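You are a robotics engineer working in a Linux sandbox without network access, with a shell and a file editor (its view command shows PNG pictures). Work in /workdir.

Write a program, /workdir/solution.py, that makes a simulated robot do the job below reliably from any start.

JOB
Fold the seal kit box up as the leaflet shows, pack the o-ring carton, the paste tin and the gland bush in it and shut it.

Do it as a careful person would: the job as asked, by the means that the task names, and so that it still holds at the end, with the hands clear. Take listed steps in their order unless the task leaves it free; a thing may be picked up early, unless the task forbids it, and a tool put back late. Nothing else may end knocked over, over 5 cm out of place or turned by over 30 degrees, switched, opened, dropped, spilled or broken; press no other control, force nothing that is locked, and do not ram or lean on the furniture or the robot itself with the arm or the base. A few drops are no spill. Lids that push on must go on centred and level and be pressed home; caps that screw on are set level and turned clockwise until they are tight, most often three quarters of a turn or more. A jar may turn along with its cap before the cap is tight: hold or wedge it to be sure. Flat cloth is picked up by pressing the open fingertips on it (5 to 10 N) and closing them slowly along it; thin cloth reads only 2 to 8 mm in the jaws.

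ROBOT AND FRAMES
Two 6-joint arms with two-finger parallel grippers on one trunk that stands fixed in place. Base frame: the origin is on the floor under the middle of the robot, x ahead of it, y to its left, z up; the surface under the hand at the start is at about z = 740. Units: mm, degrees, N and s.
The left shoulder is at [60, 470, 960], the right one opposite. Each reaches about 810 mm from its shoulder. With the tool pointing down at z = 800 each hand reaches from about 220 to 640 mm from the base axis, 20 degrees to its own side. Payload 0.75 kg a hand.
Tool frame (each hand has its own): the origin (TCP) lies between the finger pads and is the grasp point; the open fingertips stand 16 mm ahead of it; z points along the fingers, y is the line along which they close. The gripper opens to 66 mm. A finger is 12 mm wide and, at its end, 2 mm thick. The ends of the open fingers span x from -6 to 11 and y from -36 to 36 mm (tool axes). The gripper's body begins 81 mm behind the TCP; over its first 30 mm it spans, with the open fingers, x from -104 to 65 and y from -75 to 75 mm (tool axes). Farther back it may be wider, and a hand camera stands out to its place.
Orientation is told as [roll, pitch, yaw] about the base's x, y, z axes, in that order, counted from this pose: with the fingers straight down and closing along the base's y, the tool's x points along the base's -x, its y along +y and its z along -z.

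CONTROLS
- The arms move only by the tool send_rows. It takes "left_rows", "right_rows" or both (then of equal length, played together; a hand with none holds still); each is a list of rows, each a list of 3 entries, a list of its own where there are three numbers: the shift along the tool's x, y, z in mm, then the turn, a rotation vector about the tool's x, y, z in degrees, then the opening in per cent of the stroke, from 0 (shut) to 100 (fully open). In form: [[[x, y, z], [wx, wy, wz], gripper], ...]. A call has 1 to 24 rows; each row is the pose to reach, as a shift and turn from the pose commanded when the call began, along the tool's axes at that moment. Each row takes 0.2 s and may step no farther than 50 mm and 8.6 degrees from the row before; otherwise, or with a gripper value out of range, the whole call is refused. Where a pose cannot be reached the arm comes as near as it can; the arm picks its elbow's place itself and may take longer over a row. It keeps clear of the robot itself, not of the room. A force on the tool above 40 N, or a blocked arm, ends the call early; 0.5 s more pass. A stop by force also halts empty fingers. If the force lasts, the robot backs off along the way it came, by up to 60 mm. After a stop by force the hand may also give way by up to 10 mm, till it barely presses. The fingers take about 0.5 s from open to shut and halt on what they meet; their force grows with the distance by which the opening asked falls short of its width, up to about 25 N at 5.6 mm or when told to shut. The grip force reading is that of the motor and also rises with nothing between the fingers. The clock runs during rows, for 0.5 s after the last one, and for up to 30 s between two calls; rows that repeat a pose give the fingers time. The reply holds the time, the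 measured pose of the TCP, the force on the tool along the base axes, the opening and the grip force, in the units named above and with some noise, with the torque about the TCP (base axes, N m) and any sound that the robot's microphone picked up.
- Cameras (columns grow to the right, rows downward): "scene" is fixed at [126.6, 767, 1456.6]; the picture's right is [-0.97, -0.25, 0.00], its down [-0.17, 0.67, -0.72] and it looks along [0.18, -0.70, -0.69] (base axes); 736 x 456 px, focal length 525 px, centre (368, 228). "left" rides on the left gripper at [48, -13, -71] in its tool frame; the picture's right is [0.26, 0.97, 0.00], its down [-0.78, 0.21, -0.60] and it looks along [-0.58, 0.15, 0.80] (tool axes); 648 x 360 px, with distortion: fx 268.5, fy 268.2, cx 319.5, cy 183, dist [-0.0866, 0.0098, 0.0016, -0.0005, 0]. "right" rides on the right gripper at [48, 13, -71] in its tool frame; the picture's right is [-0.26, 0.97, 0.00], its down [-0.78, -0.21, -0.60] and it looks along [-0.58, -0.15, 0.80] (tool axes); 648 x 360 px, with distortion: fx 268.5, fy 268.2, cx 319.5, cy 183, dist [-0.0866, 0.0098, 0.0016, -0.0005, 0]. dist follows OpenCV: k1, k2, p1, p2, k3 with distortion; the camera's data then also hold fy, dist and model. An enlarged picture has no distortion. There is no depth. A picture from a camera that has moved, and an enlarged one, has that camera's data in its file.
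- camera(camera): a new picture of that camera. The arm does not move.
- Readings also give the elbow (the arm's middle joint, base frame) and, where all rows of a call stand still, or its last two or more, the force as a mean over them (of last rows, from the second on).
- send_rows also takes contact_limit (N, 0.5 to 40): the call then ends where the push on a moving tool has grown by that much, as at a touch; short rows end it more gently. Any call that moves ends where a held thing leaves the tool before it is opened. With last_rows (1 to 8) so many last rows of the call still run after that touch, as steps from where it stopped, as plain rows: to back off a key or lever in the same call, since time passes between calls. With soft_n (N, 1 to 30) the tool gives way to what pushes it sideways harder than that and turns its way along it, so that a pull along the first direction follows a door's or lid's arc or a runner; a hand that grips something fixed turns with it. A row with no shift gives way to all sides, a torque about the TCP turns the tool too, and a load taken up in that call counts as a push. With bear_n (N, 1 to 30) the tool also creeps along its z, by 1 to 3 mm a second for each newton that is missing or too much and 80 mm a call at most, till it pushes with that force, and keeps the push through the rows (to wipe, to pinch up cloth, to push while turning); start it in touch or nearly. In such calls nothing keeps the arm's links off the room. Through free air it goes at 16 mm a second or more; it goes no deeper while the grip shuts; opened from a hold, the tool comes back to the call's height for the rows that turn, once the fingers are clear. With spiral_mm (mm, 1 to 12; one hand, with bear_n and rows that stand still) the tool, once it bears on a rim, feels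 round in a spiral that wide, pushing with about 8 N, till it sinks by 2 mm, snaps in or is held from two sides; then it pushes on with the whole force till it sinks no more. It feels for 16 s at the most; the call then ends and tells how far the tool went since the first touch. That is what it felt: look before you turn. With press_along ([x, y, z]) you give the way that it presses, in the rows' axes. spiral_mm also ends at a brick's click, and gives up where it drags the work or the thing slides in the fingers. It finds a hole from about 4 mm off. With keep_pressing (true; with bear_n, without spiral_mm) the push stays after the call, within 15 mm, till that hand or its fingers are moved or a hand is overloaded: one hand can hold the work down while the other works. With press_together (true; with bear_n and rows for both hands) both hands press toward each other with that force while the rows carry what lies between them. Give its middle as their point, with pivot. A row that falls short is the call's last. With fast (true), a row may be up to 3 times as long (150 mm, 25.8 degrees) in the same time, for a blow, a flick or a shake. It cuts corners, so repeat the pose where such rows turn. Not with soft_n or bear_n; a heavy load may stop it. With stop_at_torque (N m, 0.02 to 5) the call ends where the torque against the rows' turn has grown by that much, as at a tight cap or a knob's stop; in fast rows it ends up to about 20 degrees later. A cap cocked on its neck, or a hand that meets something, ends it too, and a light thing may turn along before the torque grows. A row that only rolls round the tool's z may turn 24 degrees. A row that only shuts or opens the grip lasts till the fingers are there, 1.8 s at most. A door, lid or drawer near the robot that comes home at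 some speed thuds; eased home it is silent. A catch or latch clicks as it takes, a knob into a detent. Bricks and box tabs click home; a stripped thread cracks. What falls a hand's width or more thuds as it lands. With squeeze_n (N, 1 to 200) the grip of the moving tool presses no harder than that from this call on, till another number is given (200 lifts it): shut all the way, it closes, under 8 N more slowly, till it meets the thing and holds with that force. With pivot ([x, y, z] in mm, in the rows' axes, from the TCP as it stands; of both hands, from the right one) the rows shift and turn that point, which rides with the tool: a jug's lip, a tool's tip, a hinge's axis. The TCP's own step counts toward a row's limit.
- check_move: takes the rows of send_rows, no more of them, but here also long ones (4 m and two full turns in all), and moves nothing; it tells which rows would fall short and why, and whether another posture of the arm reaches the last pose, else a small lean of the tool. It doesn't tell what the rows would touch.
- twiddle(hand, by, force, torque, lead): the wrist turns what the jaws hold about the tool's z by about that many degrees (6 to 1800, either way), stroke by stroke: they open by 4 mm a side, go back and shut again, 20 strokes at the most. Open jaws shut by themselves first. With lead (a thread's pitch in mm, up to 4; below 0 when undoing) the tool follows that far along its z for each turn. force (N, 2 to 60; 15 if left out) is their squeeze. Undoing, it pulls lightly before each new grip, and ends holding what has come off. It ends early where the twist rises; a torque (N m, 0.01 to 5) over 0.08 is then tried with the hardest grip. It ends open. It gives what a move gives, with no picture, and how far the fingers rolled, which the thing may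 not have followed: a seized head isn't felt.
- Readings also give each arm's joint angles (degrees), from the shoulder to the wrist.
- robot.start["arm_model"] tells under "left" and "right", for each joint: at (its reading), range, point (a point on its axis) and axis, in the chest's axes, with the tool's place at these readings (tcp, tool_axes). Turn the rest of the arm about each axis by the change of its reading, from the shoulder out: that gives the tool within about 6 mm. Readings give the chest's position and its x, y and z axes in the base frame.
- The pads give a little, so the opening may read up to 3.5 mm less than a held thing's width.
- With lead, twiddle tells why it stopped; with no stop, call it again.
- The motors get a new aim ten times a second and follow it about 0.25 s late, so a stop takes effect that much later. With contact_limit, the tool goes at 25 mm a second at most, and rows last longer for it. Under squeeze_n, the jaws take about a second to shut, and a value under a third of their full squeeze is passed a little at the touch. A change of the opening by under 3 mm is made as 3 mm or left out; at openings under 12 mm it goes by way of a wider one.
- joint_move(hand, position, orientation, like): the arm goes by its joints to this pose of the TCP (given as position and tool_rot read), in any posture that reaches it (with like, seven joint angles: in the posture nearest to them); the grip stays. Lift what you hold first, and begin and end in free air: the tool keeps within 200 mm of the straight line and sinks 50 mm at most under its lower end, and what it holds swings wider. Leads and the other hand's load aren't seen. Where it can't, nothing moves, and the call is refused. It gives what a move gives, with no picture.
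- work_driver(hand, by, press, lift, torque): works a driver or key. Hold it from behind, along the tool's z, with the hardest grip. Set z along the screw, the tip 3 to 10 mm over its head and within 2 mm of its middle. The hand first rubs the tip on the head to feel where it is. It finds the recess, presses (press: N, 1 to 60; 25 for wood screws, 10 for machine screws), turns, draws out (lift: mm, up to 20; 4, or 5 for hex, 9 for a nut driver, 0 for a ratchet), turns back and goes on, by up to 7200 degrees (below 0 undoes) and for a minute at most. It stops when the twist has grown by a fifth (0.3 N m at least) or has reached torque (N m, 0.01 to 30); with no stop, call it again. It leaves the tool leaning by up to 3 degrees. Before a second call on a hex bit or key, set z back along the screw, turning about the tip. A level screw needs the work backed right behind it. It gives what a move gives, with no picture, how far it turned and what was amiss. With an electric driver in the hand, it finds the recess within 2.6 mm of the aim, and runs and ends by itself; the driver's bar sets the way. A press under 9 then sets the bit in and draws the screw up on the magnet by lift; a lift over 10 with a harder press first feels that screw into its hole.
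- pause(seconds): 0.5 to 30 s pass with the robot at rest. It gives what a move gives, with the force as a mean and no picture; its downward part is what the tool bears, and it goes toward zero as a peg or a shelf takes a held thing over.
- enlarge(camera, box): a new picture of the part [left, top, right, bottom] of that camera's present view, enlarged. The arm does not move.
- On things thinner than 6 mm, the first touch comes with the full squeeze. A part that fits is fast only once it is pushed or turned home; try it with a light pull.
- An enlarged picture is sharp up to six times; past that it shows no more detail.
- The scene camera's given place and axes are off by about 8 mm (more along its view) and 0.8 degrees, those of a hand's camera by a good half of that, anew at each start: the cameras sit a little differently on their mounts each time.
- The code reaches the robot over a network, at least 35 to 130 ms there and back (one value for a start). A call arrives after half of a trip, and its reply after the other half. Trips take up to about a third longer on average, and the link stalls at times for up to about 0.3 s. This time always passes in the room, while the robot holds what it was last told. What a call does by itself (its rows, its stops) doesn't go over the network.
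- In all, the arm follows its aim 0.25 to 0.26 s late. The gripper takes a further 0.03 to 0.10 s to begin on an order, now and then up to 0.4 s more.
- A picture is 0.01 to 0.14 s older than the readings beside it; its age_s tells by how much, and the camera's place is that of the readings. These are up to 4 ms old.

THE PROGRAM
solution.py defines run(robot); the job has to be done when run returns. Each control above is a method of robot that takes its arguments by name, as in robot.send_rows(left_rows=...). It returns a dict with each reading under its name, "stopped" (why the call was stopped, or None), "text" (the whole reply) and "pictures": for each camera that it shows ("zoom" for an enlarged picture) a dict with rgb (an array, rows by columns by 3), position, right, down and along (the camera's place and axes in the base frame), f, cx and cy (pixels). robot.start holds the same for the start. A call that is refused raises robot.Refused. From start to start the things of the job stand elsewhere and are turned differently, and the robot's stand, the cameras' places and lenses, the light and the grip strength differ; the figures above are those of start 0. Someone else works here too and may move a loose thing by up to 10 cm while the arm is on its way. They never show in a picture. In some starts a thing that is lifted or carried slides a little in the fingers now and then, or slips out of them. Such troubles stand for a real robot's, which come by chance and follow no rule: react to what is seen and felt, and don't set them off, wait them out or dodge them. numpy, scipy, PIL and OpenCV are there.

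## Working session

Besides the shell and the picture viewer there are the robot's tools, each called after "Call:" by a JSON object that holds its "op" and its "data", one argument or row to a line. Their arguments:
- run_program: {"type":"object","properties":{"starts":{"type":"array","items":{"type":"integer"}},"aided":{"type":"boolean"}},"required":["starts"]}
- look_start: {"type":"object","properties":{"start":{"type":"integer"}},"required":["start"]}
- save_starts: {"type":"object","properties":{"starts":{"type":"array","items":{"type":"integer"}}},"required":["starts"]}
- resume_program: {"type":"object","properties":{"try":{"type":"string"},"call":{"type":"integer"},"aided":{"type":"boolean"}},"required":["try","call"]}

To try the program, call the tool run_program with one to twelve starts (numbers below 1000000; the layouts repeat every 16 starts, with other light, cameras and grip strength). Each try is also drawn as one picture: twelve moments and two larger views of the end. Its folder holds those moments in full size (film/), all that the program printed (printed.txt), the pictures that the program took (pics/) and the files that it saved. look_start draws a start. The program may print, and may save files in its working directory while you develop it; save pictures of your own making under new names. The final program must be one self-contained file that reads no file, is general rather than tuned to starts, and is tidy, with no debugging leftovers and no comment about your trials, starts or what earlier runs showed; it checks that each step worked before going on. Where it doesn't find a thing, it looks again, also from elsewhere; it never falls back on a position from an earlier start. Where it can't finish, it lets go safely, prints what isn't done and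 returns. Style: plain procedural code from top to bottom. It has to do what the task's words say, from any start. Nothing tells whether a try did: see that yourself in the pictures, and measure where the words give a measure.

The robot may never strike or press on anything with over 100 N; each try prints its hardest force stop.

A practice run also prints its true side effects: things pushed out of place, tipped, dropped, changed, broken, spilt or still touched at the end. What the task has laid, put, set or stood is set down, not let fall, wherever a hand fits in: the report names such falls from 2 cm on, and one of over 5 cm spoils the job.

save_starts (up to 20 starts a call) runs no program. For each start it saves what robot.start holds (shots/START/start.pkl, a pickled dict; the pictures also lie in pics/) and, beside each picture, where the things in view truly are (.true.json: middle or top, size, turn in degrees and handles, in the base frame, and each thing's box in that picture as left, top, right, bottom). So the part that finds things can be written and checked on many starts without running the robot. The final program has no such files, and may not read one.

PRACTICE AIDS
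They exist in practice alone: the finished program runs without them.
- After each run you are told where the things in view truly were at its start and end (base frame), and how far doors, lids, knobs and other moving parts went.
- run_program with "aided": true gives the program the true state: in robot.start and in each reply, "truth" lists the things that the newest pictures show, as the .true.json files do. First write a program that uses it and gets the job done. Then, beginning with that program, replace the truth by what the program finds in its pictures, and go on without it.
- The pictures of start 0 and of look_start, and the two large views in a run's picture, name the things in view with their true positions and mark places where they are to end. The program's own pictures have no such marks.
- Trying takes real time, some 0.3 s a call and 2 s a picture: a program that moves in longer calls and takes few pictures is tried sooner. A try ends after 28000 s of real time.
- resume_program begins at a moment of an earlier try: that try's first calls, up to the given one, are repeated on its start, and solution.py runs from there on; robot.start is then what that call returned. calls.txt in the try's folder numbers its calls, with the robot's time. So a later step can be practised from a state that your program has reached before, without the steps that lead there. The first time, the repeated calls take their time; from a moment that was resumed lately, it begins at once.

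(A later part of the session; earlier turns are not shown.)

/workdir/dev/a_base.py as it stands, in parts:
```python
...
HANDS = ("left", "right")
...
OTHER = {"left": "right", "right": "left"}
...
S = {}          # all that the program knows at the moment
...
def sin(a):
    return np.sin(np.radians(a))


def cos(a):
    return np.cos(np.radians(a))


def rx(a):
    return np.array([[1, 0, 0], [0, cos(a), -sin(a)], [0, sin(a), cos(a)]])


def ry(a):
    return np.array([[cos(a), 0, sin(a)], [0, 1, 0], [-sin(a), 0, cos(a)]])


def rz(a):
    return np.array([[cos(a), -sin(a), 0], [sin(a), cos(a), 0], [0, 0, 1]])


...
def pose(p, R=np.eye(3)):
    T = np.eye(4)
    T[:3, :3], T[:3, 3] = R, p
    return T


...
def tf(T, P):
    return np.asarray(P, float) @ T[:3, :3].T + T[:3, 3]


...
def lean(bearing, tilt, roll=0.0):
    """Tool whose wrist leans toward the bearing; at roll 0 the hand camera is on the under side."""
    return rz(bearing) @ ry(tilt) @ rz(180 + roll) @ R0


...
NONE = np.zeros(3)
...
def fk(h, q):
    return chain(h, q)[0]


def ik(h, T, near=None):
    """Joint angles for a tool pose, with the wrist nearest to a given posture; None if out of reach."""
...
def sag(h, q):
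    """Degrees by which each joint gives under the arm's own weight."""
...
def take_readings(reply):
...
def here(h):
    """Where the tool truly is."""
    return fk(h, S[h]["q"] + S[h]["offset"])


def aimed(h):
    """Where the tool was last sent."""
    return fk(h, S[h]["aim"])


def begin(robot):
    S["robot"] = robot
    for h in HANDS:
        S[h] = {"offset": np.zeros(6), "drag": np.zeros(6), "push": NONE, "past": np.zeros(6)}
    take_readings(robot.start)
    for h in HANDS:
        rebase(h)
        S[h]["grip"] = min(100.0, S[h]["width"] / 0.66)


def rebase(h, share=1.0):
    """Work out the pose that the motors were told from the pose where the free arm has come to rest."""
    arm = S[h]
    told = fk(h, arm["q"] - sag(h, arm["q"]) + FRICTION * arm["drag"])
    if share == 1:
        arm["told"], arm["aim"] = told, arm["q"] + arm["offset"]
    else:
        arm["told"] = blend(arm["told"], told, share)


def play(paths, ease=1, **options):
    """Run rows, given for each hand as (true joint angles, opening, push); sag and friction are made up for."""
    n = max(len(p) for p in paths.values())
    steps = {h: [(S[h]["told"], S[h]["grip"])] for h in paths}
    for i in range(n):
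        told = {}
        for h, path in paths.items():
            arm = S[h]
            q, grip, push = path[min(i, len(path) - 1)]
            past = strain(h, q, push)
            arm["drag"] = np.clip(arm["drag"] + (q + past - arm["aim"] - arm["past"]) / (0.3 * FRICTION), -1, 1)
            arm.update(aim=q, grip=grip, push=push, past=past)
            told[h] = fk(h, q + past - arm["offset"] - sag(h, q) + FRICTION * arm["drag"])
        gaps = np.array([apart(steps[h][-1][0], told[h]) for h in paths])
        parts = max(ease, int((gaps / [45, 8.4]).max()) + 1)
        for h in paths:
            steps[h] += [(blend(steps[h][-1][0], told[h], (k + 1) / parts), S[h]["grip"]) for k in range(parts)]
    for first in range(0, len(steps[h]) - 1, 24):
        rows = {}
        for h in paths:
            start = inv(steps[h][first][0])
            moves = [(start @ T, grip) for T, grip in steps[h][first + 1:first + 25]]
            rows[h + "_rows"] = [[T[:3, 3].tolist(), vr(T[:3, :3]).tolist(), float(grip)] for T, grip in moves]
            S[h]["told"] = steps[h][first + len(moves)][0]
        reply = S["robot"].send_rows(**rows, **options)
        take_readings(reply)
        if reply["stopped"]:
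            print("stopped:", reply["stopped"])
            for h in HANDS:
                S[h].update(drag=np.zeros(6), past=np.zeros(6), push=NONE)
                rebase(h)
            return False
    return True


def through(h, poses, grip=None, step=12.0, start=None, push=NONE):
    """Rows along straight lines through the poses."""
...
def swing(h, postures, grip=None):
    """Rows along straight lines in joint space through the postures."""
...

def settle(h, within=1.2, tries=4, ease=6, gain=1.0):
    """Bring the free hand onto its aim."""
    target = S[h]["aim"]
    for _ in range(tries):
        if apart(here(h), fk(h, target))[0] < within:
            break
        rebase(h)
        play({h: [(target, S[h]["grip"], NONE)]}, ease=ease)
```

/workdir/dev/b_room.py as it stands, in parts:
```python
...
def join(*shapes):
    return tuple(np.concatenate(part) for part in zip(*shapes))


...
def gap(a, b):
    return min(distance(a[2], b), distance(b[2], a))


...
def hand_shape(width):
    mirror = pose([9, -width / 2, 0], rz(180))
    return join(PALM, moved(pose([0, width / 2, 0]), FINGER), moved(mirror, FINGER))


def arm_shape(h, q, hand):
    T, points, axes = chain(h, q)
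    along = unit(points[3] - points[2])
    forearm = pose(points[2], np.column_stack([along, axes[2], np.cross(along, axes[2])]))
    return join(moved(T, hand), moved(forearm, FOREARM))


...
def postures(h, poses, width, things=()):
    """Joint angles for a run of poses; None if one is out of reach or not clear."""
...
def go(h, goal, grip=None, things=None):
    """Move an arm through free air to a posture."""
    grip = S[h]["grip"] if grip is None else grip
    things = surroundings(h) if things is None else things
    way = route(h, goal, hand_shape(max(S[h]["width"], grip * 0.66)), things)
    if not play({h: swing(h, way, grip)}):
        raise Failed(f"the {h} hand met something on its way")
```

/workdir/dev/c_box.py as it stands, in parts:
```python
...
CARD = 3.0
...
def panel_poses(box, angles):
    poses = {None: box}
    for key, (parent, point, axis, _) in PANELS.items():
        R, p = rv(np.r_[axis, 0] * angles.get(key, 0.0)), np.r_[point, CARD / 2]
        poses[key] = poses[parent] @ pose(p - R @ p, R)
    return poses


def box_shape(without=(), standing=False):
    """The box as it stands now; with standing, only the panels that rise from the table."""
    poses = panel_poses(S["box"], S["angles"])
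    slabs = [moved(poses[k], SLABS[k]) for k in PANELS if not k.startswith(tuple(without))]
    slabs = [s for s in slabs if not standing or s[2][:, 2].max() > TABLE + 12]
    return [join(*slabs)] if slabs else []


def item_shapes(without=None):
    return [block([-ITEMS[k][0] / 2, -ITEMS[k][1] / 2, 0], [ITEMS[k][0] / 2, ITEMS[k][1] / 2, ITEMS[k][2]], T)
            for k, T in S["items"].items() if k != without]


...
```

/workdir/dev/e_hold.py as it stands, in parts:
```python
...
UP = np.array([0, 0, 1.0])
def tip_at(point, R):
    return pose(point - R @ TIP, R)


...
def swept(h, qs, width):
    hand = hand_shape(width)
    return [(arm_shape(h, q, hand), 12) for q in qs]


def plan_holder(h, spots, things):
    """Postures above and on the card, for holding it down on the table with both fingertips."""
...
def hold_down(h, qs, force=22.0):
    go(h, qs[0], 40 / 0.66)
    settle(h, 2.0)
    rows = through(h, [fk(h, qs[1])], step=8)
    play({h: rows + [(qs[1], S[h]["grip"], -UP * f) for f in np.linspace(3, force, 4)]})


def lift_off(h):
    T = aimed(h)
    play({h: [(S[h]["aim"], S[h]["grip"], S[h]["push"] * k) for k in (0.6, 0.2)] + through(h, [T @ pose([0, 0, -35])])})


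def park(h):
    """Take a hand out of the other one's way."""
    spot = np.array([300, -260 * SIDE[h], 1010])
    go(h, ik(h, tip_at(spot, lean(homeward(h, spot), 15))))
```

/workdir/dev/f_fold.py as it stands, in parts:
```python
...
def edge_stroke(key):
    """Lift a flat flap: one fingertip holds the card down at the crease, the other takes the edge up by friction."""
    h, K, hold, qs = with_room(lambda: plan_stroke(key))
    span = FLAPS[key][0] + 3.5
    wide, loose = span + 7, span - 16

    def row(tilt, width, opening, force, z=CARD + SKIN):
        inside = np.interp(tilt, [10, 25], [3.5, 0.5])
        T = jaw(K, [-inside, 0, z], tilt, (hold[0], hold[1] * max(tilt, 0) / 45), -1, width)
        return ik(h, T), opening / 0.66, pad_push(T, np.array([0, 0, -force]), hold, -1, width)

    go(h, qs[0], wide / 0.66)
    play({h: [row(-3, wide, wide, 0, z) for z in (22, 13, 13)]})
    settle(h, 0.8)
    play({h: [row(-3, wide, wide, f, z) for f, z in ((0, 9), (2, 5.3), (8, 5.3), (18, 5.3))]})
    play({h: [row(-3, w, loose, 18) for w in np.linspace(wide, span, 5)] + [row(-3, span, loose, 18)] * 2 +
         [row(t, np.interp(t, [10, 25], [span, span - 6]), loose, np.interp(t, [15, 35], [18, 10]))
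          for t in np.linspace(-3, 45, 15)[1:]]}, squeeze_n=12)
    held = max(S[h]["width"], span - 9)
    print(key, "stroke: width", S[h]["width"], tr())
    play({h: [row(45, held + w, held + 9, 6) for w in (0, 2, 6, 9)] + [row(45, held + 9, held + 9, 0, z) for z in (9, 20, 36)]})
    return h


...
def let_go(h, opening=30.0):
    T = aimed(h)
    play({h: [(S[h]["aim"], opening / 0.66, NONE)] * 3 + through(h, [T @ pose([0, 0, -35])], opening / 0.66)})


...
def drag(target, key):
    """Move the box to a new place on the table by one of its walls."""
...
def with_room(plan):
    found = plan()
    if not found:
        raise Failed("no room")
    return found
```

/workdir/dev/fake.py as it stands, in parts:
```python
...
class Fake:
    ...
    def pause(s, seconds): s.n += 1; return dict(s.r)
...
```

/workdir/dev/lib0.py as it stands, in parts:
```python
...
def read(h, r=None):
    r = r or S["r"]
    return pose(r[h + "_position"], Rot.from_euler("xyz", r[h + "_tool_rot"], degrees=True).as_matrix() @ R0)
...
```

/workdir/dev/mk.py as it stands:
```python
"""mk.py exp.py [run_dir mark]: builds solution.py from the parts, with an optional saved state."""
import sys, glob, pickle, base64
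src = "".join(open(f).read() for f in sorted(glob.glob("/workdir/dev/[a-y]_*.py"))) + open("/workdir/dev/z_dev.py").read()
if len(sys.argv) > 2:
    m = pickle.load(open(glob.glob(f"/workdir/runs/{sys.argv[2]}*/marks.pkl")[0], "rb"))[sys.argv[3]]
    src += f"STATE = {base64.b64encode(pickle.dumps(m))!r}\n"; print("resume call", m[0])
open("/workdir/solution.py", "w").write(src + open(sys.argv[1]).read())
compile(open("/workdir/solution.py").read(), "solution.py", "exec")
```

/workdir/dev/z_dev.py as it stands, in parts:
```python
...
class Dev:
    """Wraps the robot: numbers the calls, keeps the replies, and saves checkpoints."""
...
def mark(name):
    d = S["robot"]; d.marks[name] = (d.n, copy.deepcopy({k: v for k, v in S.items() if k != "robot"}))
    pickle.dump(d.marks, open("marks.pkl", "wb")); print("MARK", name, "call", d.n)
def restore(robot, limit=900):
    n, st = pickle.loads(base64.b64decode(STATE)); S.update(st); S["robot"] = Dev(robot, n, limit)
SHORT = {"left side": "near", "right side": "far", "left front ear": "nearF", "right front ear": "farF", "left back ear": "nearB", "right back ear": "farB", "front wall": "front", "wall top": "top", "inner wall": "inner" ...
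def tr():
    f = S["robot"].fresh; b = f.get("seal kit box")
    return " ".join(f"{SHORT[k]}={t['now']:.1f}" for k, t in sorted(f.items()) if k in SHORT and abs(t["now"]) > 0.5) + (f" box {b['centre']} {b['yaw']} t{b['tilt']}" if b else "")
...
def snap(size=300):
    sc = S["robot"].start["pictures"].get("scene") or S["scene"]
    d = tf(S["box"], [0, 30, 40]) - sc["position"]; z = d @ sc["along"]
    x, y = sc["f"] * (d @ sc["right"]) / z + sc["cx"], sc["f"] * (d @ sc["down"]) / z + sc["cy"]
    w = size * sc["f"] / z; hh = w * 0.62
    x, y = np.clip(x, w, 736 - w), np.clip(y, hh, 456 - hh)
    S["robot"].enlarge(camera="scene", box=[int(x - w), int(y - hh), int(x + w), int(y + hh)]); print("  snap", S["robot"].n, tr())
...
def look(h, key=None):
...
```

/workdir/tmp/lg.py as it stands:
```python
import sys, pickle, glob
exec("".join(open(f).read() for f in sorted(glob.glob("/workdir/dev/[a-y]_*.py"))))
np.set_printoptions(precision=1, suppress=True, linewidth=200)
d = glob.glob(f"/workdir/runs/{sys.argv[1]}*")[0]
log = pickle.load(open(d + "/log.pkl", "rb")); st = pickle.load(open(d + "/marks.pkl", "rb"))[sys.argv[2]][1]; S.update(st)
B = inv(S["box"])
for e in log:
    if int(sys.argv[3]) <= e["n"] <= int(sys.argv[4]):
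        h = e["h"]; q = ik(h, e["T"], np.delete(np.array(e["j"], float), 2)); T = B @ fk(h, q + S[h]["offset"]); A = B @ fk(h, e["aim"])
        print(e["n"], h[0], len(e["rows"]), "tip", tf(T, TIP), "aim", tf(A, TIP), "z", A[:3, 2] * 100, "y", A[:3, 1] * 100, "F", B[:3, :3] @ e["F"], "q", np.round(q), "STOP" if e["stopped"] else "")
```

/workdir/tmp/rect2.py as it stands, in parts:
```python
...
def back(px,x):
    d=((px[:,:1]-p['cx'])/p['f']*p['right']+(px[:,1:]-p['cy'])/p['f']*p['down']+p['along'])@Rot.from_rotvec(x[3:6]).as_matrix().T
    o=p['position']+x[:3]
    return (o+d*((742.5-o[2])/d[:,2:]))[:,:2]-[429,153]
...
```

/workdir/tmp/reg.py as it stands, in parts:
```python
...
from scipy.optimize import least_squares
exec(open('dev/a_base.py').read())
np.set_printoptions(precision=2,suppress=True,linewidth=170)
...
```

```bash
cd /workdir; python3 - <<'E'
s = open('dev/a_base.py').read()
s = s.replace('def play(paths, ease=1, **options):', 'def play(paths, **options):')
s = s.replace("parts = max(ease, int((gaps / [45, 8.4]).max()) + 1)", "parts = int((gaps / [45, 8.4]).max()) + 1")
a = s.index('def settle')
s = s[:a] + '''def settle(h):
    """Make up for what the free hand has come to rest off its aim."""
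    for _ in range(3):
        miss = here(h)[:3, 3] - aimed(h)[:3, 3]
        if np.linalg.norm(miss) > 1.5:
            S[h]["told"] = pose(0.85 * miss) @ S[h]["told"]
            play({h: [(S[h]["aim"], S[h]["grip"], NONE)] * 3})
        if np.linalg.norm(miss) < 4:
            return
'''
a = s.index('def rebase'); b = s.index('def play')
s = s[:a] + '''def rebase(h):
    """Work out the pose that the motors were told from the pose where the free arm has come to rest."""
    arm = S[h]
    arm.update(told=fk(h, arm["q"] - sag(h, arm["q"])), aim=arm["q"] + arm["offset"], drag=np.zeros(6), past=np.zeros(6), push=NONE)


''' + s[b:]
s = s.replace('''                S[h].update(drag=np.zeros(6), past=np.zeros(6), push=NONE)\n''', '')
s = s.replace('''{"offset": np.zeros(6), "drag": np.zeros(6), "push": NONE, "past": np.zeros(6)}''', '{"offset": np.zeros(6)}')
open('dev/a_base.py', 'w').write(s)
E
sed -i 's/settle(h, 0.8)/settle(h)/; s/settle(h, 2.0)/settle(h)/' dev/f_fold.py dev/e_hold.py
cat > dev/g_ears.py <<'E'


# ---------------------------------------------------------------- folding a panel that stands free, with the box held

FLOOR_SPOTS = [(0, 30), (0, -30), (-30, 40), (30, 40), (-30, -40), (0, 60), (0, -55), (0, -110), (0, -165), (-35, -170), (35, -170), (0, 110), (0, 170)]
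KEEPS = 0.6         # share of its deepest fold that a crease keeps after it has been held there


def panel_grip(point, bearing, side):
    """Tool pose in a panel's frame with the fingertips at a point of it, pointing along a bearing in its plane."""
    z = np.array([cos(bearing), sin(bearing), 0])
    return tip_at(np.r_[point, CARD / 2], np.column_stack([np.cross(UP * side, z), UP * side, z]))


def grip_poses(key, grip, angles):
    return [panel_poses(S["box"], {**S["angles"], key: a})[key] @ grip for a in angles]


def plan_turn(key, peak, grips, holders):
    start = S["angles"].get(key, 0.0)
    things = [(s, 0) for s in box_shape((key,), True) + item_shapes()]
    for grip in grips:
        for h in HANDS:
            poses = grip_poses(key, grip, np.linspace(start, peak, 7))
            ends = [T @ pose([0, 0, d]) for T in grip_poses(key, grip, (start, peak * KEEPS)) for d in (-40, 0)]
            qs = postures(h, poses, 3, things)
            wide = qs and postures(h, ends, 24, things)
            holder = wide and holders(OTHER[h], swept(h, qs + wide, 24))
            if holder:
                return h, grip, holder
    return None


def turn_panel(h, key, grip, peak):
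    """Take a panel by its faces, turn it far past its place, keep it there till the crease sets, and ease it back."""
    start = S["angles"].get(key, 0.0)
    T = grip_poses(key, grip, [start])[0]
    go(h, ik(h, T @ pose([0, 0, -40])), 24 / 0.66)
    play({h: through(h, [T @ pose([0, 0, -22])], step=8)})
    settle(h)
    play({h: through(h, [T], step=7) + [(ik(h, T), 0, NONE)] * 4}, squeeze_n=200)
    print(key, h, "pinched", S[h]["width"], tr())
    if 0.8 < S[h]["width"] < 7 and play({h: through(h, grip_poses(key, grip, np.linspace(start, peak, 24)[1:]), step=30)}):
        take_readings(S["robot"].pause(seconds=20))
        print("held", S[h]["width"], tr())
        play({h: through(h, grip_poses(key, grip, np.linspace(peak, peak * KEEPS, 10)[1:]), step=30)})
    let_go(h, 24)


def fold_ear(key, peak):
    out, along = (1 if "far" in key else -1), (1 if "back" in key else -1)
    grips = [panel_grip((out * 123.5, along * 113), 90 + out * 90 + lean_by, side) for lean_by in (0, 15, -15) for side in (1, -1)]
    h, grip, holder = with_room(lambda: plan_turn(key, peak, grips, lambda o, things: plan_holder(o, FLOOR_SPOTS, things)))
    park(h)
    hold_down(OTHER[h], holder)
    turn_panel(h, key, grip, peak)
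    lift_off(OTHER[h])
    return h
E
cat > dev/x21.py <<'E'
def run(robot):
    restore(robot, 1500)
    for k in ("far back ear", "near back ear", "far front ear", "near front ear"):
        look(fold_ear(k, 146), k); mark(k)
    snap()
E
python3 dev/mk.py dev/x21.py 036 near; time timeout 100 python3 dev/fake.py 12
```

```text
resume call 66
far back ear left pinched 2.0  box [312.0, 55.0, 741.0] -3.0 t0
held 2.0  box [312.0, 55.0, 741.0] -3.0 t0
MARK far back ear call 79
near back ear left pinched 2.0  box [312.0, 55.0, 741.0] -3.0 t0
held 2.0  box [312.0, 55.0, 741.0] -3.0 t0
MARK near back ear call 93Traceback (most recent call last):
  File "/workdir/dev/fake.py", line 35, in <module>
    f = Fake(); ns["run"](f); print("calls", f.n)
                ~~~~~~~~~^^^
  File "solution.py", line 825, in run
    look(fold_ear(k, 146), k); mark(k)
         ~~~~~~~~^^^^^^^^
  File "solution.py", line 724, in fold_ear
    h, grip, holder = with_room(lambda: plan_turn(key, peak, grips, lambda o, things: plan_holder(o, FLOOR_SPOTS, things)))
                      ~~~~~~~~~^^^^^^^^^^^^^^^^^^^^^^^^^^^^^^^^^^^^^^^^^^^^^^^^^^^^^^^^^^^^^^^^^^^^^^^^^^^^^^^^^^^^^^^^^^^^
  File "solution.py", line 670, in with_room
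    raise Failed("no room")
Failed: no room

real	0m0.882s
user	0m0.935s
sys	0m0.094s
```

```bash
cd /workdir; cat > tmp/fm.py <<'E'
import sys, pickle, glob, time
exec("".join(open(f).read() for f in sorted(glob.glob("/workdir/dev/[a-y]_*.py"))))
for h in HANDS: S[h] = {"offset": np.zeros(6)}
S.update(fixtures=[], items={}, angles={"far": 80, "near": 80})
for yaw in (-15, 0, 15, 30):
    print("yaw", yaw)
    for y in range(220, 10, -25):
        line = f"{y:4d} "
        for x in range(300, 450, 25):
            S["box"] = pose([x, y, 740], rz(yaw)); c = ""
            for key in ("far back ear", "near back ear", "far front ear", "near front ear"):
                out, along = (1 if "far" in key else -1), (1 if "back" in key else -1)
                grips = [panel_grip((out * 123.5, along * 113), 90 + out * 90 + l, side) for l in (0, 15, -15) for side in (1, -1)]
                f = plan_turn(key, 146, grips, lambda o, things: plan_holder(o, FLOOR_SPOTS, things))
                c += f[0][0] if f else "."
            line += f" {x}:{c}"
        print(line, flush=True)
E
time timeout 500 python3 tmp/fm.py
```

```text
yaw -15
 220  300:lll. 325:lll. 350:lll. 375:llll 400:llll 425:ll.l
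 195  300:lll. 325:lll. 350:lll. 375:llll 400:ll.l 425:ll.l
 170  300:lll. 325:lll. 350:lll. 375:ll.l 400:ll.l 425:ll.l
 145  300:lll. 325:lll. 350:ll.. 375:ll.l 400:ll.l 425:ll.l
 120  300:lll. 325:ll.. 350:ll.. 375:ll.l 400:ll.l 425:ll.l
  95  300:llr. 325:ll.. 350:ll.r 375:ll.l 400:ll.l 425:ll.l
  70  300:llr. 325:llr. 350:ll.r 375:ll.l 400:ll.l 425:.l.l
  45  300:llr. 325:llr. 350:llrr 375:llrl 400:.l.l 425:.l.l
  20  300:llr. 325:llr. 350:llrr 375:.lrl 400:.lrl 425:.l.l
yaw 0
 220  300:l.l. 325:llll 350:llll 375:llll 400:llll 425:ll.l
 195  300:l.l. 325:llll 350:llll 375:llll 400:ll.l 425:ll.l
 170  300:l.l. 325:llll 350:llll 375:ll.l 400:ll.l 425:ll.l
 145  300:l.l. 325:llll 350:ll.l 375:ll.l 400:ll.l 425:ll.l
 120  300:l.l. 325:ll.l 350:ll.l 375:ll.l 400:ll.l 425:ll.l
  95  300:l... 325:ll.l 350:ll.l 375:ll.l 400:ll.l 425:ll.l
  70  300:l... 325:ll.l 350:ll.l 375:ll.l 400:ll.l 425:ll.l
  45  300:l.r. 325:llrl 350:ll.l 375:ll.l 400:ll.l 425:.l.l
  20  300:l.r. 325:llrl 350:llrl 375:ll.r 400:.l.r 425:.l.r
yaw 15
 220  300:l.ll 325:l.ll 350:llll 375:llll 400:llll 425:ll.l
 195  300:l.ll 325:l.ll 350:llll 375:llll 400:ll.l 425:ll.l
 170  300:l.ll 325:l.ll 350:llll 375:ll.l 400:ll.l 425:ll.l
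 145  300:l.ll 325:l.ll 350:llll 375:ll.l 400:ll.l 425:ll.l
 120  300:l.ll 325:l.ll 350:ll.l 375:ll.l 400:ll.l 425:ll.l
  95  300:l.ll 325:l..l 350:ll.l 375:ll.l 400:ll.l 425:ll.l
  70  300:l..l 325:l..l 350:ll.l 375:ll.l 400:ll.r 425:ll.r
  45  300:l..l 325:l..l 350:ll.r 375:ll.r 400:ll.r 425:ll.r
  20  300:l.rr 325:l..r 350:ll.r 375:ll.r 400:ll.r 425:ll.r
yaw 30
 220  300:l.ll 325:l.ll 350:l.ll 375:llll 400:llll 425:ll..
 195  300:l.ll 325:l.ll 350:l.ll 375:llll 400:llll 425:ll.l
 170  300:l.ll 325:l.ll 350:l.ll 375:llll 400:ll.l 425:ll.l
 145  300:l.ll 325:l.ll 350:l.ll 375:llll 400:ll.r 425:ll.l
 120  300:l.ll 325:l.ll 350:l.ll 375:ll.l 400:ll.l 425:ll.r
  95  300:l.ll 325:l.ll 350:l..l 375:ll.r 400:ll.r 425:ll.r
  70  300:l.ll 325:l.lr 350:l..r 375:ll.r 400:ll.r 425:ll.r
  45  300:l.lr 325:l..r 350:l..r 375:ll.r 400:ll.r 425:ll.r
  20  300:l..r 325:l..r 350:l..r 375:ll.r 400:ll.r 425:ll.r
real	1m6.675s
user	1m6.769s
sys	0m0.071s
```

```bash
cd /workdir; cat > dev/x21.py <<'E'
def run(robot):
    restore(robot, 1500)
    drag(pose([375, 210, 740], rz(3)), "near"); mark("placed")
    for k in ("far back ear", "near back ear", "far front ear", "near front ear"):
        look(fold_ear(k, 146), k); mark(k)
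    snap()
E
python3 dev/mk.py dev/x21.py 036 near; time timeout 100 python3 dev/fake.py 12
```

```text
resume call 66
near pinch: width 2.0 depth 14  box [312.0, 55.0, 741.0] -3.0 t0
MARK placed call 73
far back ear left pinched 2.0  box [312.0, 55.0, 741.0] -3.0 t0
held 2.0  box [312.0, 55.0, 741.0] -3.0 t0
MARK far back ear call 86
near back ear left pinched 2.0  box [312.0, 55.0, 741.0] -3.0 t0
held 2.0  box [312.0, 55.0, 741.0] -3.0 t0
MARK near back ear call 99
far front ear left pinched 2.0  box [312.0, 55.0, 741.0] -3.0 t0
held 2.0  box [312.0, 55.0, 741.0] -3.0 t0
MARK far front ear call 113
near front ear left pinched 2.0  box [312.0, 55.0, 741.0] -3.0 t0
held 2.0  box [312.0, 55.0, 741.0] -3.0 t0
MARK near front ear call 127
  snap 128  box [312.0, 55.0, 741.0] -3.0 t0
calls 62
real	0m1.441s
user	0m1.483s
sys	0m0.084s
```

Call:
{"op": "resume_program", "data": {
  "try": "036_start12",
  "call": 66,
  "aided": true
}}

```text
start 12: the program ran to its end; ended at 413 s after 80 calls; force stops 0; side effects: none; picture: runs/039_start12/film.png
truly, at the start (base frame, mm): seal kit box middle [312.0, 55.0, 741.0], turned -3.0 degrees; o-ring carton middle [492.0, -113.0, 750.0], turned -86.0 degrees; seal kit box inside top [312.0, 57.0, 743.0], turned -3.0 degrees; paste tin middle [343.0, -240.0, 749.0], turned -52.0 degrees; gland bush middle [261.0, -166.0, 750.0], turned -93.0 degrees; jack ram middle [432.0, -407.0, 820.0], turned -90.0 degrees; seal kit box inner wall middle [302.0, -109.0, 741.0], turned to -0.0 degrees (shut 90.0, open 0.0); seal kit box wall top middle [304.0, -81.0, 741.0], turned to -0.0 degrees (shut 90.0, open 0.0); wiper ring middle [344.0, -409.0, 769.0], turned -90.0 degrees; seal kit box right front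 ear middle [417.0, -58.0, 741.0], turned to -0.0 degrees (shut 90.0, open 0.0); seal kit box front wall middle [306.0, -52.0, 741.0], turned to -0.0 degrees (shut 90.0, open 0.0); seal kit box left side middle [200.0, 62.0, 741.0], turned to -0.0 degrees (shut 90.0, open 0.0); seal kit box back wall middle [318.0, 162.0, 741.0], turned to -0.0 degrees (shut 90.0, open 0.0); oil tank middle [512.0, -417.0, 808.0], turned -90.0 degrees; seal kit box left front ear middle [194.0, -46.0, 741.0], turned to -0.0 degrees (shut 90.0, open 0.0); seal kit box left back ear middle [206.0, 168.0, 741.0], turned to 0.0 degrees (shut 90.0, open 0.0)
truly, at the end (base frame, mm): seal kit box middle [373.0, 210.0, 742.0], turned 3.0 degrees; o-ring carton middle [492.0, -113.0, 750.0], turned -86.0 degrees; seal kit box inside top [373.0, 211.0, 744.0], turned 3.0 degrees; paste tin middle [343.0, -240.0, 749.0], turned -52.0 degrees; gland bush middle [261.0, -166.0, 750.0], turned -93.0 degrees; seal kit box inner wall middle [382.0, 45.0, 742.0], turned to 0.1 degrees (shut 90.0, open 0.0); seal kit box wall top middle [380.0, 74.0, 742.0], turned to -0.1 degrees (shut 90.0, open 0.0); seal kit box front wall middle [379.0, 102.0, 742.0], turned to 0.4 degrees (shut 90.0, open 0.0); seal kit box right front ear middle [470.0, 107.0, 766.0], turned to -0.5 degrees (shut 90.0, open 0.0); seal kit box left front ear middle [315.0, 127.0, 772.0], turned to 87.7 degrees (shut 90.0, open 0.0); seal kit box left side middle [282.0, 205.0, 767.0], turned to 78.5 degrees (shut 90.0, open 0.0); seal kit box right side middle [464.0, 214.0, 767.0], turned to 80.2 degrees (shut 90.0, open 0.0); seal kit box left back ear middle [306.0, 286.0, 773.0], turned to 87.1 degrees (shut 90.0, open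 0.0); seal kit box right back ear middle [432.0, 292.0, 773.0], turned to 86.6 degrees (shut 90.0, open 0.0); seal kit box back wall middle [368.0, 317.0, 742.0], turned to -0.6 degrees (shut 90.0, open 0.0); seal kit box leaflet middle [729.0, 7.0, 873.0], turned -87.0 degrees
truly, parts that move: seal kit box inner wall turns from 90 (shut) to 0 (open) degrees: -0 at the start, -0 to 0.5 on the way, 0.1 at the end; seal kit box wall top turns from 90 (shut) to 0 (open) degrees: -0 at the start, -0.1 to 0.3 on the way, -0.1 at the end; seal kit box right front ear turns from 90 (shut) to 0 (open) degrees: -0 at the start, -0.6 to -0 on the way, -0.5 at the end; seal kit box front wall turns from 90 (shut) to 0 (open) degrees: -0 at the start, -0.4 to 0.6 on the way, 0.4 at the end; seal kit box left side turns from 90 (shut) to 0 (open) degrees: -0 at the start, -0 to 133.1 on the way, 78.5 at the end; seal kit box back wall turns from 90 (shut) to 0 (open) degrees: -0 at the start, -1.1 to 0.2 on the way, -0.6 at the end; seal kit box left front ear turns from 90 (shut) to 0 (open) degrees: -0 at the start, -0.4 to 146.6 on the way, 87.7 at the end; seal kit box left back ear turns from 90 (shut) to 0 (open) degrees: 0 at the start, -0.2 to 145.8 on the way, 87.1 at the end
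near pinch: width 1.8 depth 14 near=80.3 farB=-0.6 far=79.7 box [390.0, 130.0, 742.0] 0.0 t0
look 75 box [373.8 210.6] 2.7 {'near': 79.1, 'far': 79.7}
MARK placed call 75
far back ear left pinched 1.8 near=79.1 farF=-0.6 far=80.8 box [374.0, 211.0, 741.0] 3.0 t0
held 1.8 near=79.1 farB=145.0 farF=-0.6 far=79.8 box [374.0, 211.0, 741.0] 3.0 t0
look 91 box [373.5 210.5] 2.9 {'near': 79.1, 'far': 80.2, 'far back ear': 86.6}
MARK far back ear call 91
near back ear left pinched 1.8 near=79.4 farF=-0.6 far=80.2 box [374.0, 211.0, 741.0] 3.0 t0
held 2.2 back=-0.6 nearB=145.8 near=85.5 farB=86.6 far=80.2 box [374.0, 210.0, 742.0] 3.0 t0
look 110 box [373.9 209.7] 2.8 {'near': 79.3, 'near back ear': 87.1, 'far': 80.2, 'far back ear': 86.6}
MARK near back ear call 110
far front ear left pinched 0.0 nearB=87.1 near=79.3 farB=86.6 far=80.2 box [374.0, 210.0, 742.0] 3.0 t0
look 125 box [373.9 209.5] 2.8 {'near': 79.3, 'near back ear': 87.1, 'far': 80.2, 'far back ear': 86.6}
MARK far front ear call 125
near front ear left pinched 2.0 nearB=87.1 near=76.4 farB=86.6 far=80.2 box [374.0, 210.0, 742.0] 3.0 t0
held 1.8 nearB=87.1 nearF=146.6 near=78.4 farB=86.6 far=80.2 box [374.0, 210.0, 742.0] 3.0 t0
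look 145 box [373.3 209.5] 2.9 {'near': 78.5, 'near front ear': 87.7, 'near back ear': 87.1, 'far': 80.2, 'far back ear': 86.6}
MARK near front ear call 145
  snap 146 back=-0.6 nearB=87.1 nearF=87.7 near=78.5 farB=86.6 far=80.2 box [373.0, 210.0, 742.0] 3.0 t0
```

```bash
cd /workdir; python3 tmp/lg.py 039 "near back ear" 111 124
```

```text
111 l 22 tip [-68.6  47.6 277.6] aim [-71.3  53.9 270. ] z [ 18.6 -18.  -96.6] y [69.5 71.9  0. ] F [ 0.8  0.3 -3.9] q [ 41. -16. 113.  -1.  69.   0.] 
112 r 24 tip [  -4.5 -168.8   40.7] aim [ -10.3 -171.    38.9] z [ 29.6  17.2 -94. ] y [ 50.3 -86.4  -0. ] F [ 5.4  9.1 -4.2] q [  64.   49.   67.  -17.   47. -137.] 
113 r 1 tip [  -5.8 -171.    41.1] aim [ -10.3 -171.    38.9] z [ 29.6  17.2 -94. ] y [ 50.3 -86.4  -0. ] F [ 5.7  8.  -4.6] q [  64.   49.   68.  -18.   47. -142.] 
114 r 3 tip [  -9.7 -171.3   38.5] aim [ -10.3 -171.    38.9] z [ 29.6  17.2 -94. ] y [ 50.3 -86.4  -0. ] F [ 6.1 10.3 -4.1] q [  64.   49.   69.  -18.   47. -142.] 
115 r 9 tip [  -0.7 -166.4    5.5] aim [  -0. -165.    6.] z [ 29.6  17.2 -94. ] y [ 50.3 -86.4  -0. ] F [ 3.3  5.5 23.3] q [  63.   54.   65.  -18.   45. -142.] 
116 l 22 tip [ 104.8 -120.6   87.3] aim [  99.9 -113.    77.3] z [-17.   -0.  -98.5] y [-98.5  -0.9  17. ] F [-11.8  10.    0.2] q [ 38.  60.  34.   6.  94. 132.] 
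117 l 3 tip [ 102.6 -120.4   69.3] aim [  96.8 -113.    59.6] z [-17.    0.  -98.5] y [-98.5  -0.9  17. ] F [ 1.5 -2.   2.4] q [ 39.  60.  37.   6.  91. 132.] 
118 l 3 tip [  92.8 -111.5   45.3] aim [  96.8 -113.    59.6] z [-17.    0.  -98.5] y [-98.5  -0.9  17. ] F [ 11.9 -11.   -1.9] q [ 39.  59.  44.   6.  87. 131.] 
119 l 3 tip [  93.2 -112.1   55. ] aim [  96.8 -113.    59.6] z [-17.    0.  -98.5] y [-98.5  -0.9  17. ] F [-1.5  1.4 -2.1] q [ 39.  59.  41.   6.  90. 131.] 
120 l 3 tip [  96.1 -114.9   64.3] aim [  96.8 -113.    59.6] z [-17.    0.  -98.5] y [-98.5  -0.9  17. ] F [-6.   5.3 -2.5] q [ 39.  59.  39.   6.  91. 131.] 
121 l 8 tip [  98.6 -116.9   52.5] aim [  93.1 -113.    37.9] z [-17.   -0.  -98.5] y [-98.5  -0.9  17. ] F [ 3.2 -2.7  1.6] q [ 39.  59.  42.   6.  87. 131.] 
122 l 6 tip [ 103.7 -116.    85.8] aim [  99.1 -113.    72.4] z [-17.   -0.  -98.5] y [-98.5  -0.9  17. ] F [ 0.4 -0.8 -3.1] q [ 38.  59.  36.   6.  94. 131.] 
123 r 5 tip [ -10.2 -171.5   38.1] aim [ -10.3 -171.    38.9] z [ 29.6  17.2 -94. ] y [ 50.3 -86.4  -0. ] F [ 5.3  9.8 -4. ] q [  64.   49.   69.  -18.   46. -142.] 
124 l 3 tip [ 105.8 -116.8  171.6] aim [  99.1 -113.   152.4] z [-17.   -0.  -98.5] y [-98.5  -0.9  17. ] F [-2.7  1.9 -0.3] q [ 38.  61.  15.   6. 111. 133.] 
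```

```bash
cd /workdir; cat >> tmp/lg.py <<'E'
if len(sys.argv) > 5:
    Q = {}
    for e in log:
        h = e["h"]; Q[h] = ik(h, e["T"], np.delete(np.array(e["j"], float), 2))
        if int(sys.argv[3]) <= e["n"] <= int(sys.argv[4]) and len(Q) == 2:
            A = {k: arm_shape(k, Q[k], hand_shape(24)) for k in Q}; At = {k: arm_shape(k, Q[k] + S[k]["offset"], hand_shape(24)) for k in Q}
            qt = ik(h, e["told"], Q[h])
            print(e["n"], h, "gap read", round(gap(A["left"], A["right"])), "true", round(gap(At["left"], At["right"])), "q", Q[h], "told", qt, "aim-off", e["aim"] - S[h]["offset"], e["j"][2])
E
python3 tmp/lg.py 039 "near back ear" 111 124 1 | tail -14; python3 tmp/lg.py 039 "near back ear" 126 145 1 | tail -18
```

```text
111 left gap read 116 true 128 q [ 41.4 -15.6 112.7  -0.6  69.    0.5] told [ 40.7 -17.6 113.9  -0.3  67.8   0.4] aim-off [ 40.9 -16.5 115.   -0.5  67.8   0.1] 0.0
112 right gap read 166 true 179 q [  63.5   49.2   67.1  -17.4   47.2 -136.5] told [  64.3   46.7   68.7  -18.3   45.7 -135.8] aim-off [  64.1   48.2   69.6  -18.6   45.6 -141.2] 0.0
113 right gap read 166 true 177 q [  63.6   48.6   68.1  -18.    46.8 -142.2] told [  64.3   46.3   69.6  -18.9   45.4 -141.5] aim-off [  64.1   48.2   69.6  -18.6   45.6 -141.2] 0.0
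114 right gap read 166 true 177 q [  64.    48.6   68.7  -18.3   46.6 -142.2] told [  64.3   46.3   69.6  -18.9   45.4 -141.5] aim-off [  64.1   48.2   69.6  -18.6   45.6 -141.2] 0.0
115 right gap read 175 true 182 q [  63.3   53.8   65.2  -18.    44.8 -142.2] told [  63.2   56.3   67.4  -17.8   45.1 -141.7] aim-off [  63.5   53.7   65.5  -18.7   44.  -141.5] 0.0
116 left gap read 57 true 52 q [ 38.5  59.9  33.8   5.8  94.3 131.8] told [ 37.9  56.9  39.2   6.1  91.  131.7] aim-off [ 38.2  57.6  40.2   5.9  90.8 131.4] 0.0
117 left gap read 49 true 46 q [ 38.5  60.2  36.8   6.   91.2 131.9] told [ 38.6  57.1  43.2   6.2  87.5 131. ] aim-off [ 38.4  57.9  43.2   5.9  87.6 131.3] 0.0
118 left gap read 31 true 26 q [ 38.5  59.1  43.7   6.   87.  131.3] told [ 38.6  57.1  43.2   6.2  87.5 131. ] aim-off [ 38.4  57.9  43.2   5.9  87.6 131.3] 0.0
119 left gap read 38 true 34 q [ 38.5  59.3  41.4   6.   89.6 131.4] told [ 38.6  57.1  43.2   6.2  87.5 131. ] aim-off [ 38.4  57.9  43.2   5.9  87.6 131.3] 0.0
120 left gap read 45 true 42 q [ 38.5  59.5  39.2   6.   91.1 131.4] told [ 38.6  57.1  43.2   6.2  87.5 131. ] aim-off [ 38.4  57.9  43.2   5.9  87.6 131.3] 0.0
121 left gap read 36 true 32 q [ 38.5  59.2  42.    6.   87.1 131.3] told [ 38.9  57.8  46.1   6.2  83.9 130.9] aim-off [ 38.6  58.6  46.1   6.   84.  131.1] 0.0
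122 left gap read 58 true 53 q [ 38.2  59.2  35.6   5.8  93.8 131.4] told [ 38.   55.7  40.1   5.8  90.1 131.7] aim-off [ 38.2  57.7  41.1   5.9  89.9 131.4] 0.0
123 right gap read 49 true 44 q [  64.    48.5   68.9  -18.2   46.4 -141.5] told [  64.3   46.3   69.6  -18.5   45.7 -141. ] aim-off [  64.1   48.2   69.6  -18.6   45.6 -141.2] 0.0
124 left gap read 88 true 84 q [ 38.1  61.3  14.8   6.1 110.7 133.5] told [ 38.   54.7  26.8   6.3 104.3 133.3] aim-off [ 38.2  56.7  27.8   6.1 104.1 133. ] 0.0
126 left gap read 170 true 181 q [ 40.5 -16.2 113.5  -0.6  68.6  -0.2] told [ 41.1 -17.6 114.9  -0.7  67.5  -0.1] aim-off [ 40.9 -16.5 115.   -0.5  67.8   0.1] 0.0
127 right gap read 174 true 185 q [ 57.   53.3  58.6  -2.3  54.9 -12.3] told [ 56.8  52.4  58.7  -2.2  54.  -11.8] aim-off [ 50.   58.1  49.9  13.8  62.3 117.2] 0.0
128 right gap read 242 true 243 q [ 50.   58.1  48.9  13.9  63.4 117. ] told [ 49.8  57.3  48.9  14.   62.4 117.5] aim-off [ 50.   58.1  49.9  13.8  62.3 117.2] 0.0
129 right gap read 242 true 243 q [ 50.   58.1  49.   13.9  62.5 117.4] told [ 49.8  57.3  48.9  14.   62.4 117.5] aim-off [ 50.   58.1  49.9  13.8  62.3 117.2] 0.0
130 right gap read 247 true 248 q [ 50.   58.2  50.3  13.9  61.5 117.4] told [ 49.8  57.3  48.9  14.   62.4 117.5] aim-off [ 50.   58.1  49.9  13.8  62.3 117.2] 0.0
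131 right gap read 248 true 248 q [ 50.   58.2  50.4  14.   61.6 117.4] told [ 49.8  57.3  48.9  14.   62.4 117.5] aim-off [ 50.   58.1  49.9  13.8  62.3 117.2] 0.0
132 right gap read 256 true 254 q [ 51.   62.3  47.9  14.   59.7 117.6] told [ 51.3  65.7  48.   12.2  61.3 117.9] aim-off [ 51.   63.2  46.2  13.8  60.6 117.7] 0.0
133 left gap read 63 true 72 q [ 64.7  25.   99.9 -13.6  52.8 -14.3] told [ 65.   25.1  99.6 -13.6  51.7 -14.3] aim-off [ 64.8  25.4 100.6 -13.4  51.9 -14.1] 0.0
134 left gap read 56 true 57 q [ 64.   26.9 100.9 -14.1  49.5 -14.1] told [ 64.1  27.3 101.  -14.1  49.1 -13.5] aim-off [ 64.4  27.6 100.9 -13.9  49.3 -13.8] 0.0
135 left gap read 51 true 53 q [ 64.   27.6 101.2 -14.5  48.9 -13.6] told [ 64.1  27.3 101.  -14.1  49.1 -13.5] aim-off [ 64.4  27.6 100.9 -13.9  49.3 -13.8] 0.0
136 left gap read 53 true 56 q [ 64.6  27.6 101.2 -14.6  49.1 -13.1] told [ 64.1  27.3 101.  -14.1  49.1 -13.5] aim-off [ 64.4  27.6 100.9 -13.9  49.3 -13.8] 0.0
137 left gap read 36 true 45 q [ 64.4  30.3 101.3 -15.7  45.8 -12.4] told [ 63.6  30.1 101.2 -14.7  46.2 -13.1] aim-off [ 63.9  30.5 101.1 -14.5  46.3 -13.3] 0.0
138 left gap read 43 true 51 q [ 57.6  27.9 103.6 -15.   44.6  56.8] told [ 57.3  26.5 103.7 -14.2  44.8  56.6] aim-off [ 56.5  22.6 114.7 -15.5  39.5 127.2] 0.0
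139 left gap read 52 true 62 q [ 56.4  22.3 114.8 -16.5  39.6 127.9] told [ 56.7  21.1 114.9 -15.8  39.3 127.4] aim-off [ 56.5  22.6 114.7 -15.5  39.5 127.2] 0.0
141 left gap read 39 true 51 q [ 56.8  27.2 104.9 -14.7  44.3  67.8] told [ 57.1  26.9 104.3 -14.   44.3  67.1] aim-off [ 56.9  27.2 105.2 -14.2  44.2  67.3] 0.0
142 left gap read 54 true 65 q [ 58.1  22.8 104.6 -13.3  49.3  67.3] told [ 57.9  21.1 103.9 -13.   49.3  66.3] aim-off [ 57.6  22.6 104.9 -13.1  49.2  66.6] 0.0
143 right gap read 56 true 66 q [ 50.1  58.1  51.3  13.8  61.5 117.2] told [ 49.8  56.1  49.9  13.8  62.4 117. ] aim-off [ 50.   58.1  49.9  13.8  62.3 117.2] 0.0
144 left gap read 87 true 103 q [ 58.3  12.4  96.8 -11.   66.8  63. ] told [ 57.9  11.4  95.1 -10.6  67.4  62. ] aim-off [ 57.6  12.9  96.1 -10.7  67.3  62.2] 0.0
```

```bash
cd /workdir; python3 - <<'E'
s = open('dev/a_base.py').read()
a = s.index('def settle')
s = s[:a] + '''def settle(h):
    """Make up, till the next move through free air, for what the free hand has come to rest off its aim."""
    arm, target = S[h], S[h]["aim"]
    for within in (2.0, 3.0, 3.0):
        miss = here(h)[:3, 3] - fk(h, target)[:3, 3]
        if np.linalg.norm(miss) < within:
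            return
        arm.update(trim=arm["trim"] - 0.85 * miss, aim=(target + arm["q"] + arm["offset"]) / 2)
        play({h: [(target, arm["grip"], NONE)] * 3})
'''
s = s.replace('past=np.zeros(6), push=NONE)', 'past=np.zeros(6),\n               push=NONE, trim=NONE)')
s = s.replace('told[h] = fk(h, q + past', 'told[h] = pose(arm["trim"]) @ fk(h, q + past')
open('dev/a_base.py', 'w').write(s)
s = open('dev/b_room.py').read()
s = s.replace('''    if not play({h: swing(h, way, grip)}):''', '''    S[h]["trim"] = NONE
    if not play({h: swing(h, way, grip)}):''')
open('dev/b_room.py', 'w').write(s)
s = open('dev/z_dev.py').read()
s = s.replace('S.update(st); S["robot"] = Dev(robot, n, limit)', 'S.update(st); S["robot"] = Dev(robot, n, limit)\n    for h in HANDS: S[h].setdefault("trim", NONE)')
open('dev/z_dev.py', 'w').write(s)
E
cat > dev/h_front.py <<'E'


# ---------------------------------------------------------------- the front wall

def strip_point(angles, radius, out):
    """In the box's frame: a point off the outer face of the inner wall, and that face's normal."""
    P = panel_poses(np.eye(4), dict(zip(("front", "top", "inner"), angles)))["inner"]
    return tf(P, [0, -139.4 - radius, -out]), -P[:3, 2]


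def across(tilt, cant, side):
    """Tool whose fingers close across the front wall, leaning to the box's front by tilt and to its near side by cant."""
    return S["box"][:3, :3] @ rx(tilt) @ ry(-cant) @ lean(0, 0, 90 - 90 * side)


def lead_at(point, R, side, width):
    """Pose with the tip of the finger that is nearer to the box's back at a point of the box."""
    return pose(tf(S["box"], point) - R @ [4.5, side * width / 2, 16], R)
E
cat > dev/x23.py <<'E'
def run(robot):
    restore(robot, 1500)
    drag(pose([360, 215, 740], rz(5)), "near"); mark("placed")
    for k in ("far back ear", "near back ear", "far front ear", "near front ear"):
        look(fold_ear(k, 146), k)
    mark("ears"); snap()
    drag(pose([375, 130, 740], rz(0)), "far"); mark("placed2")
    park("left")
    for i in range(4):
        look(edge_stroke("inner"), "inner")
        if S["angles"]["inner"] + S["angles"]["top"] > 16: break
    mark("stroked"); snap()
E
python3 dev/mk.py dev/x23.py 036 near; time timeout 100 python3 dev/fake.py 12 | tail -8
```

```text
resume call 66
far front ear left pinched 2.0  box [312.0, 55.0, 741.0] -3.0 t0
held 2.0  box [312.0, 55.0, 741.0] -3.0 t0
near front ear left pinched 2.0  box [312.0, 55.0, 741.0] -3.0 t0
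held 2.0  box [312.0, 55.0, 741.0] -3.0 t0
MARK ears call 127
  snap 128  box [312.0, 55.0, 741.0] -3.0 t0
far pinch: width 2.0 depth 14  box [312.0, 55.0, 741.0] -3.0 t0
MARK placed2 call 135Traceback (most recent call last):
  File "/workdir/dev/fake.py", line 35, in <module>
    f = Fake(); ns["run"](f); print("calls", f.n)
                ~~~~~~~~~^^^
  File "solution.py", line 852, in run
    look(edge_stroke("inner"), "inner")
         ~~~~~~~~~~~^^^^^^^^^
  File "solution.py", line 569, in edge_stroke
    h, K, hold, qs = with_room(lambda: plan_stroke(key))
                     ~~~~~~~~~^^^^^^^^^^^^^^^^^^^^^^^^^^
  File "solution.py", line 672, in with_room
    raise Failed("no room")
Failed: no room

real	0m1.517s
user	0m1.606s
sys	0m0.052s
```

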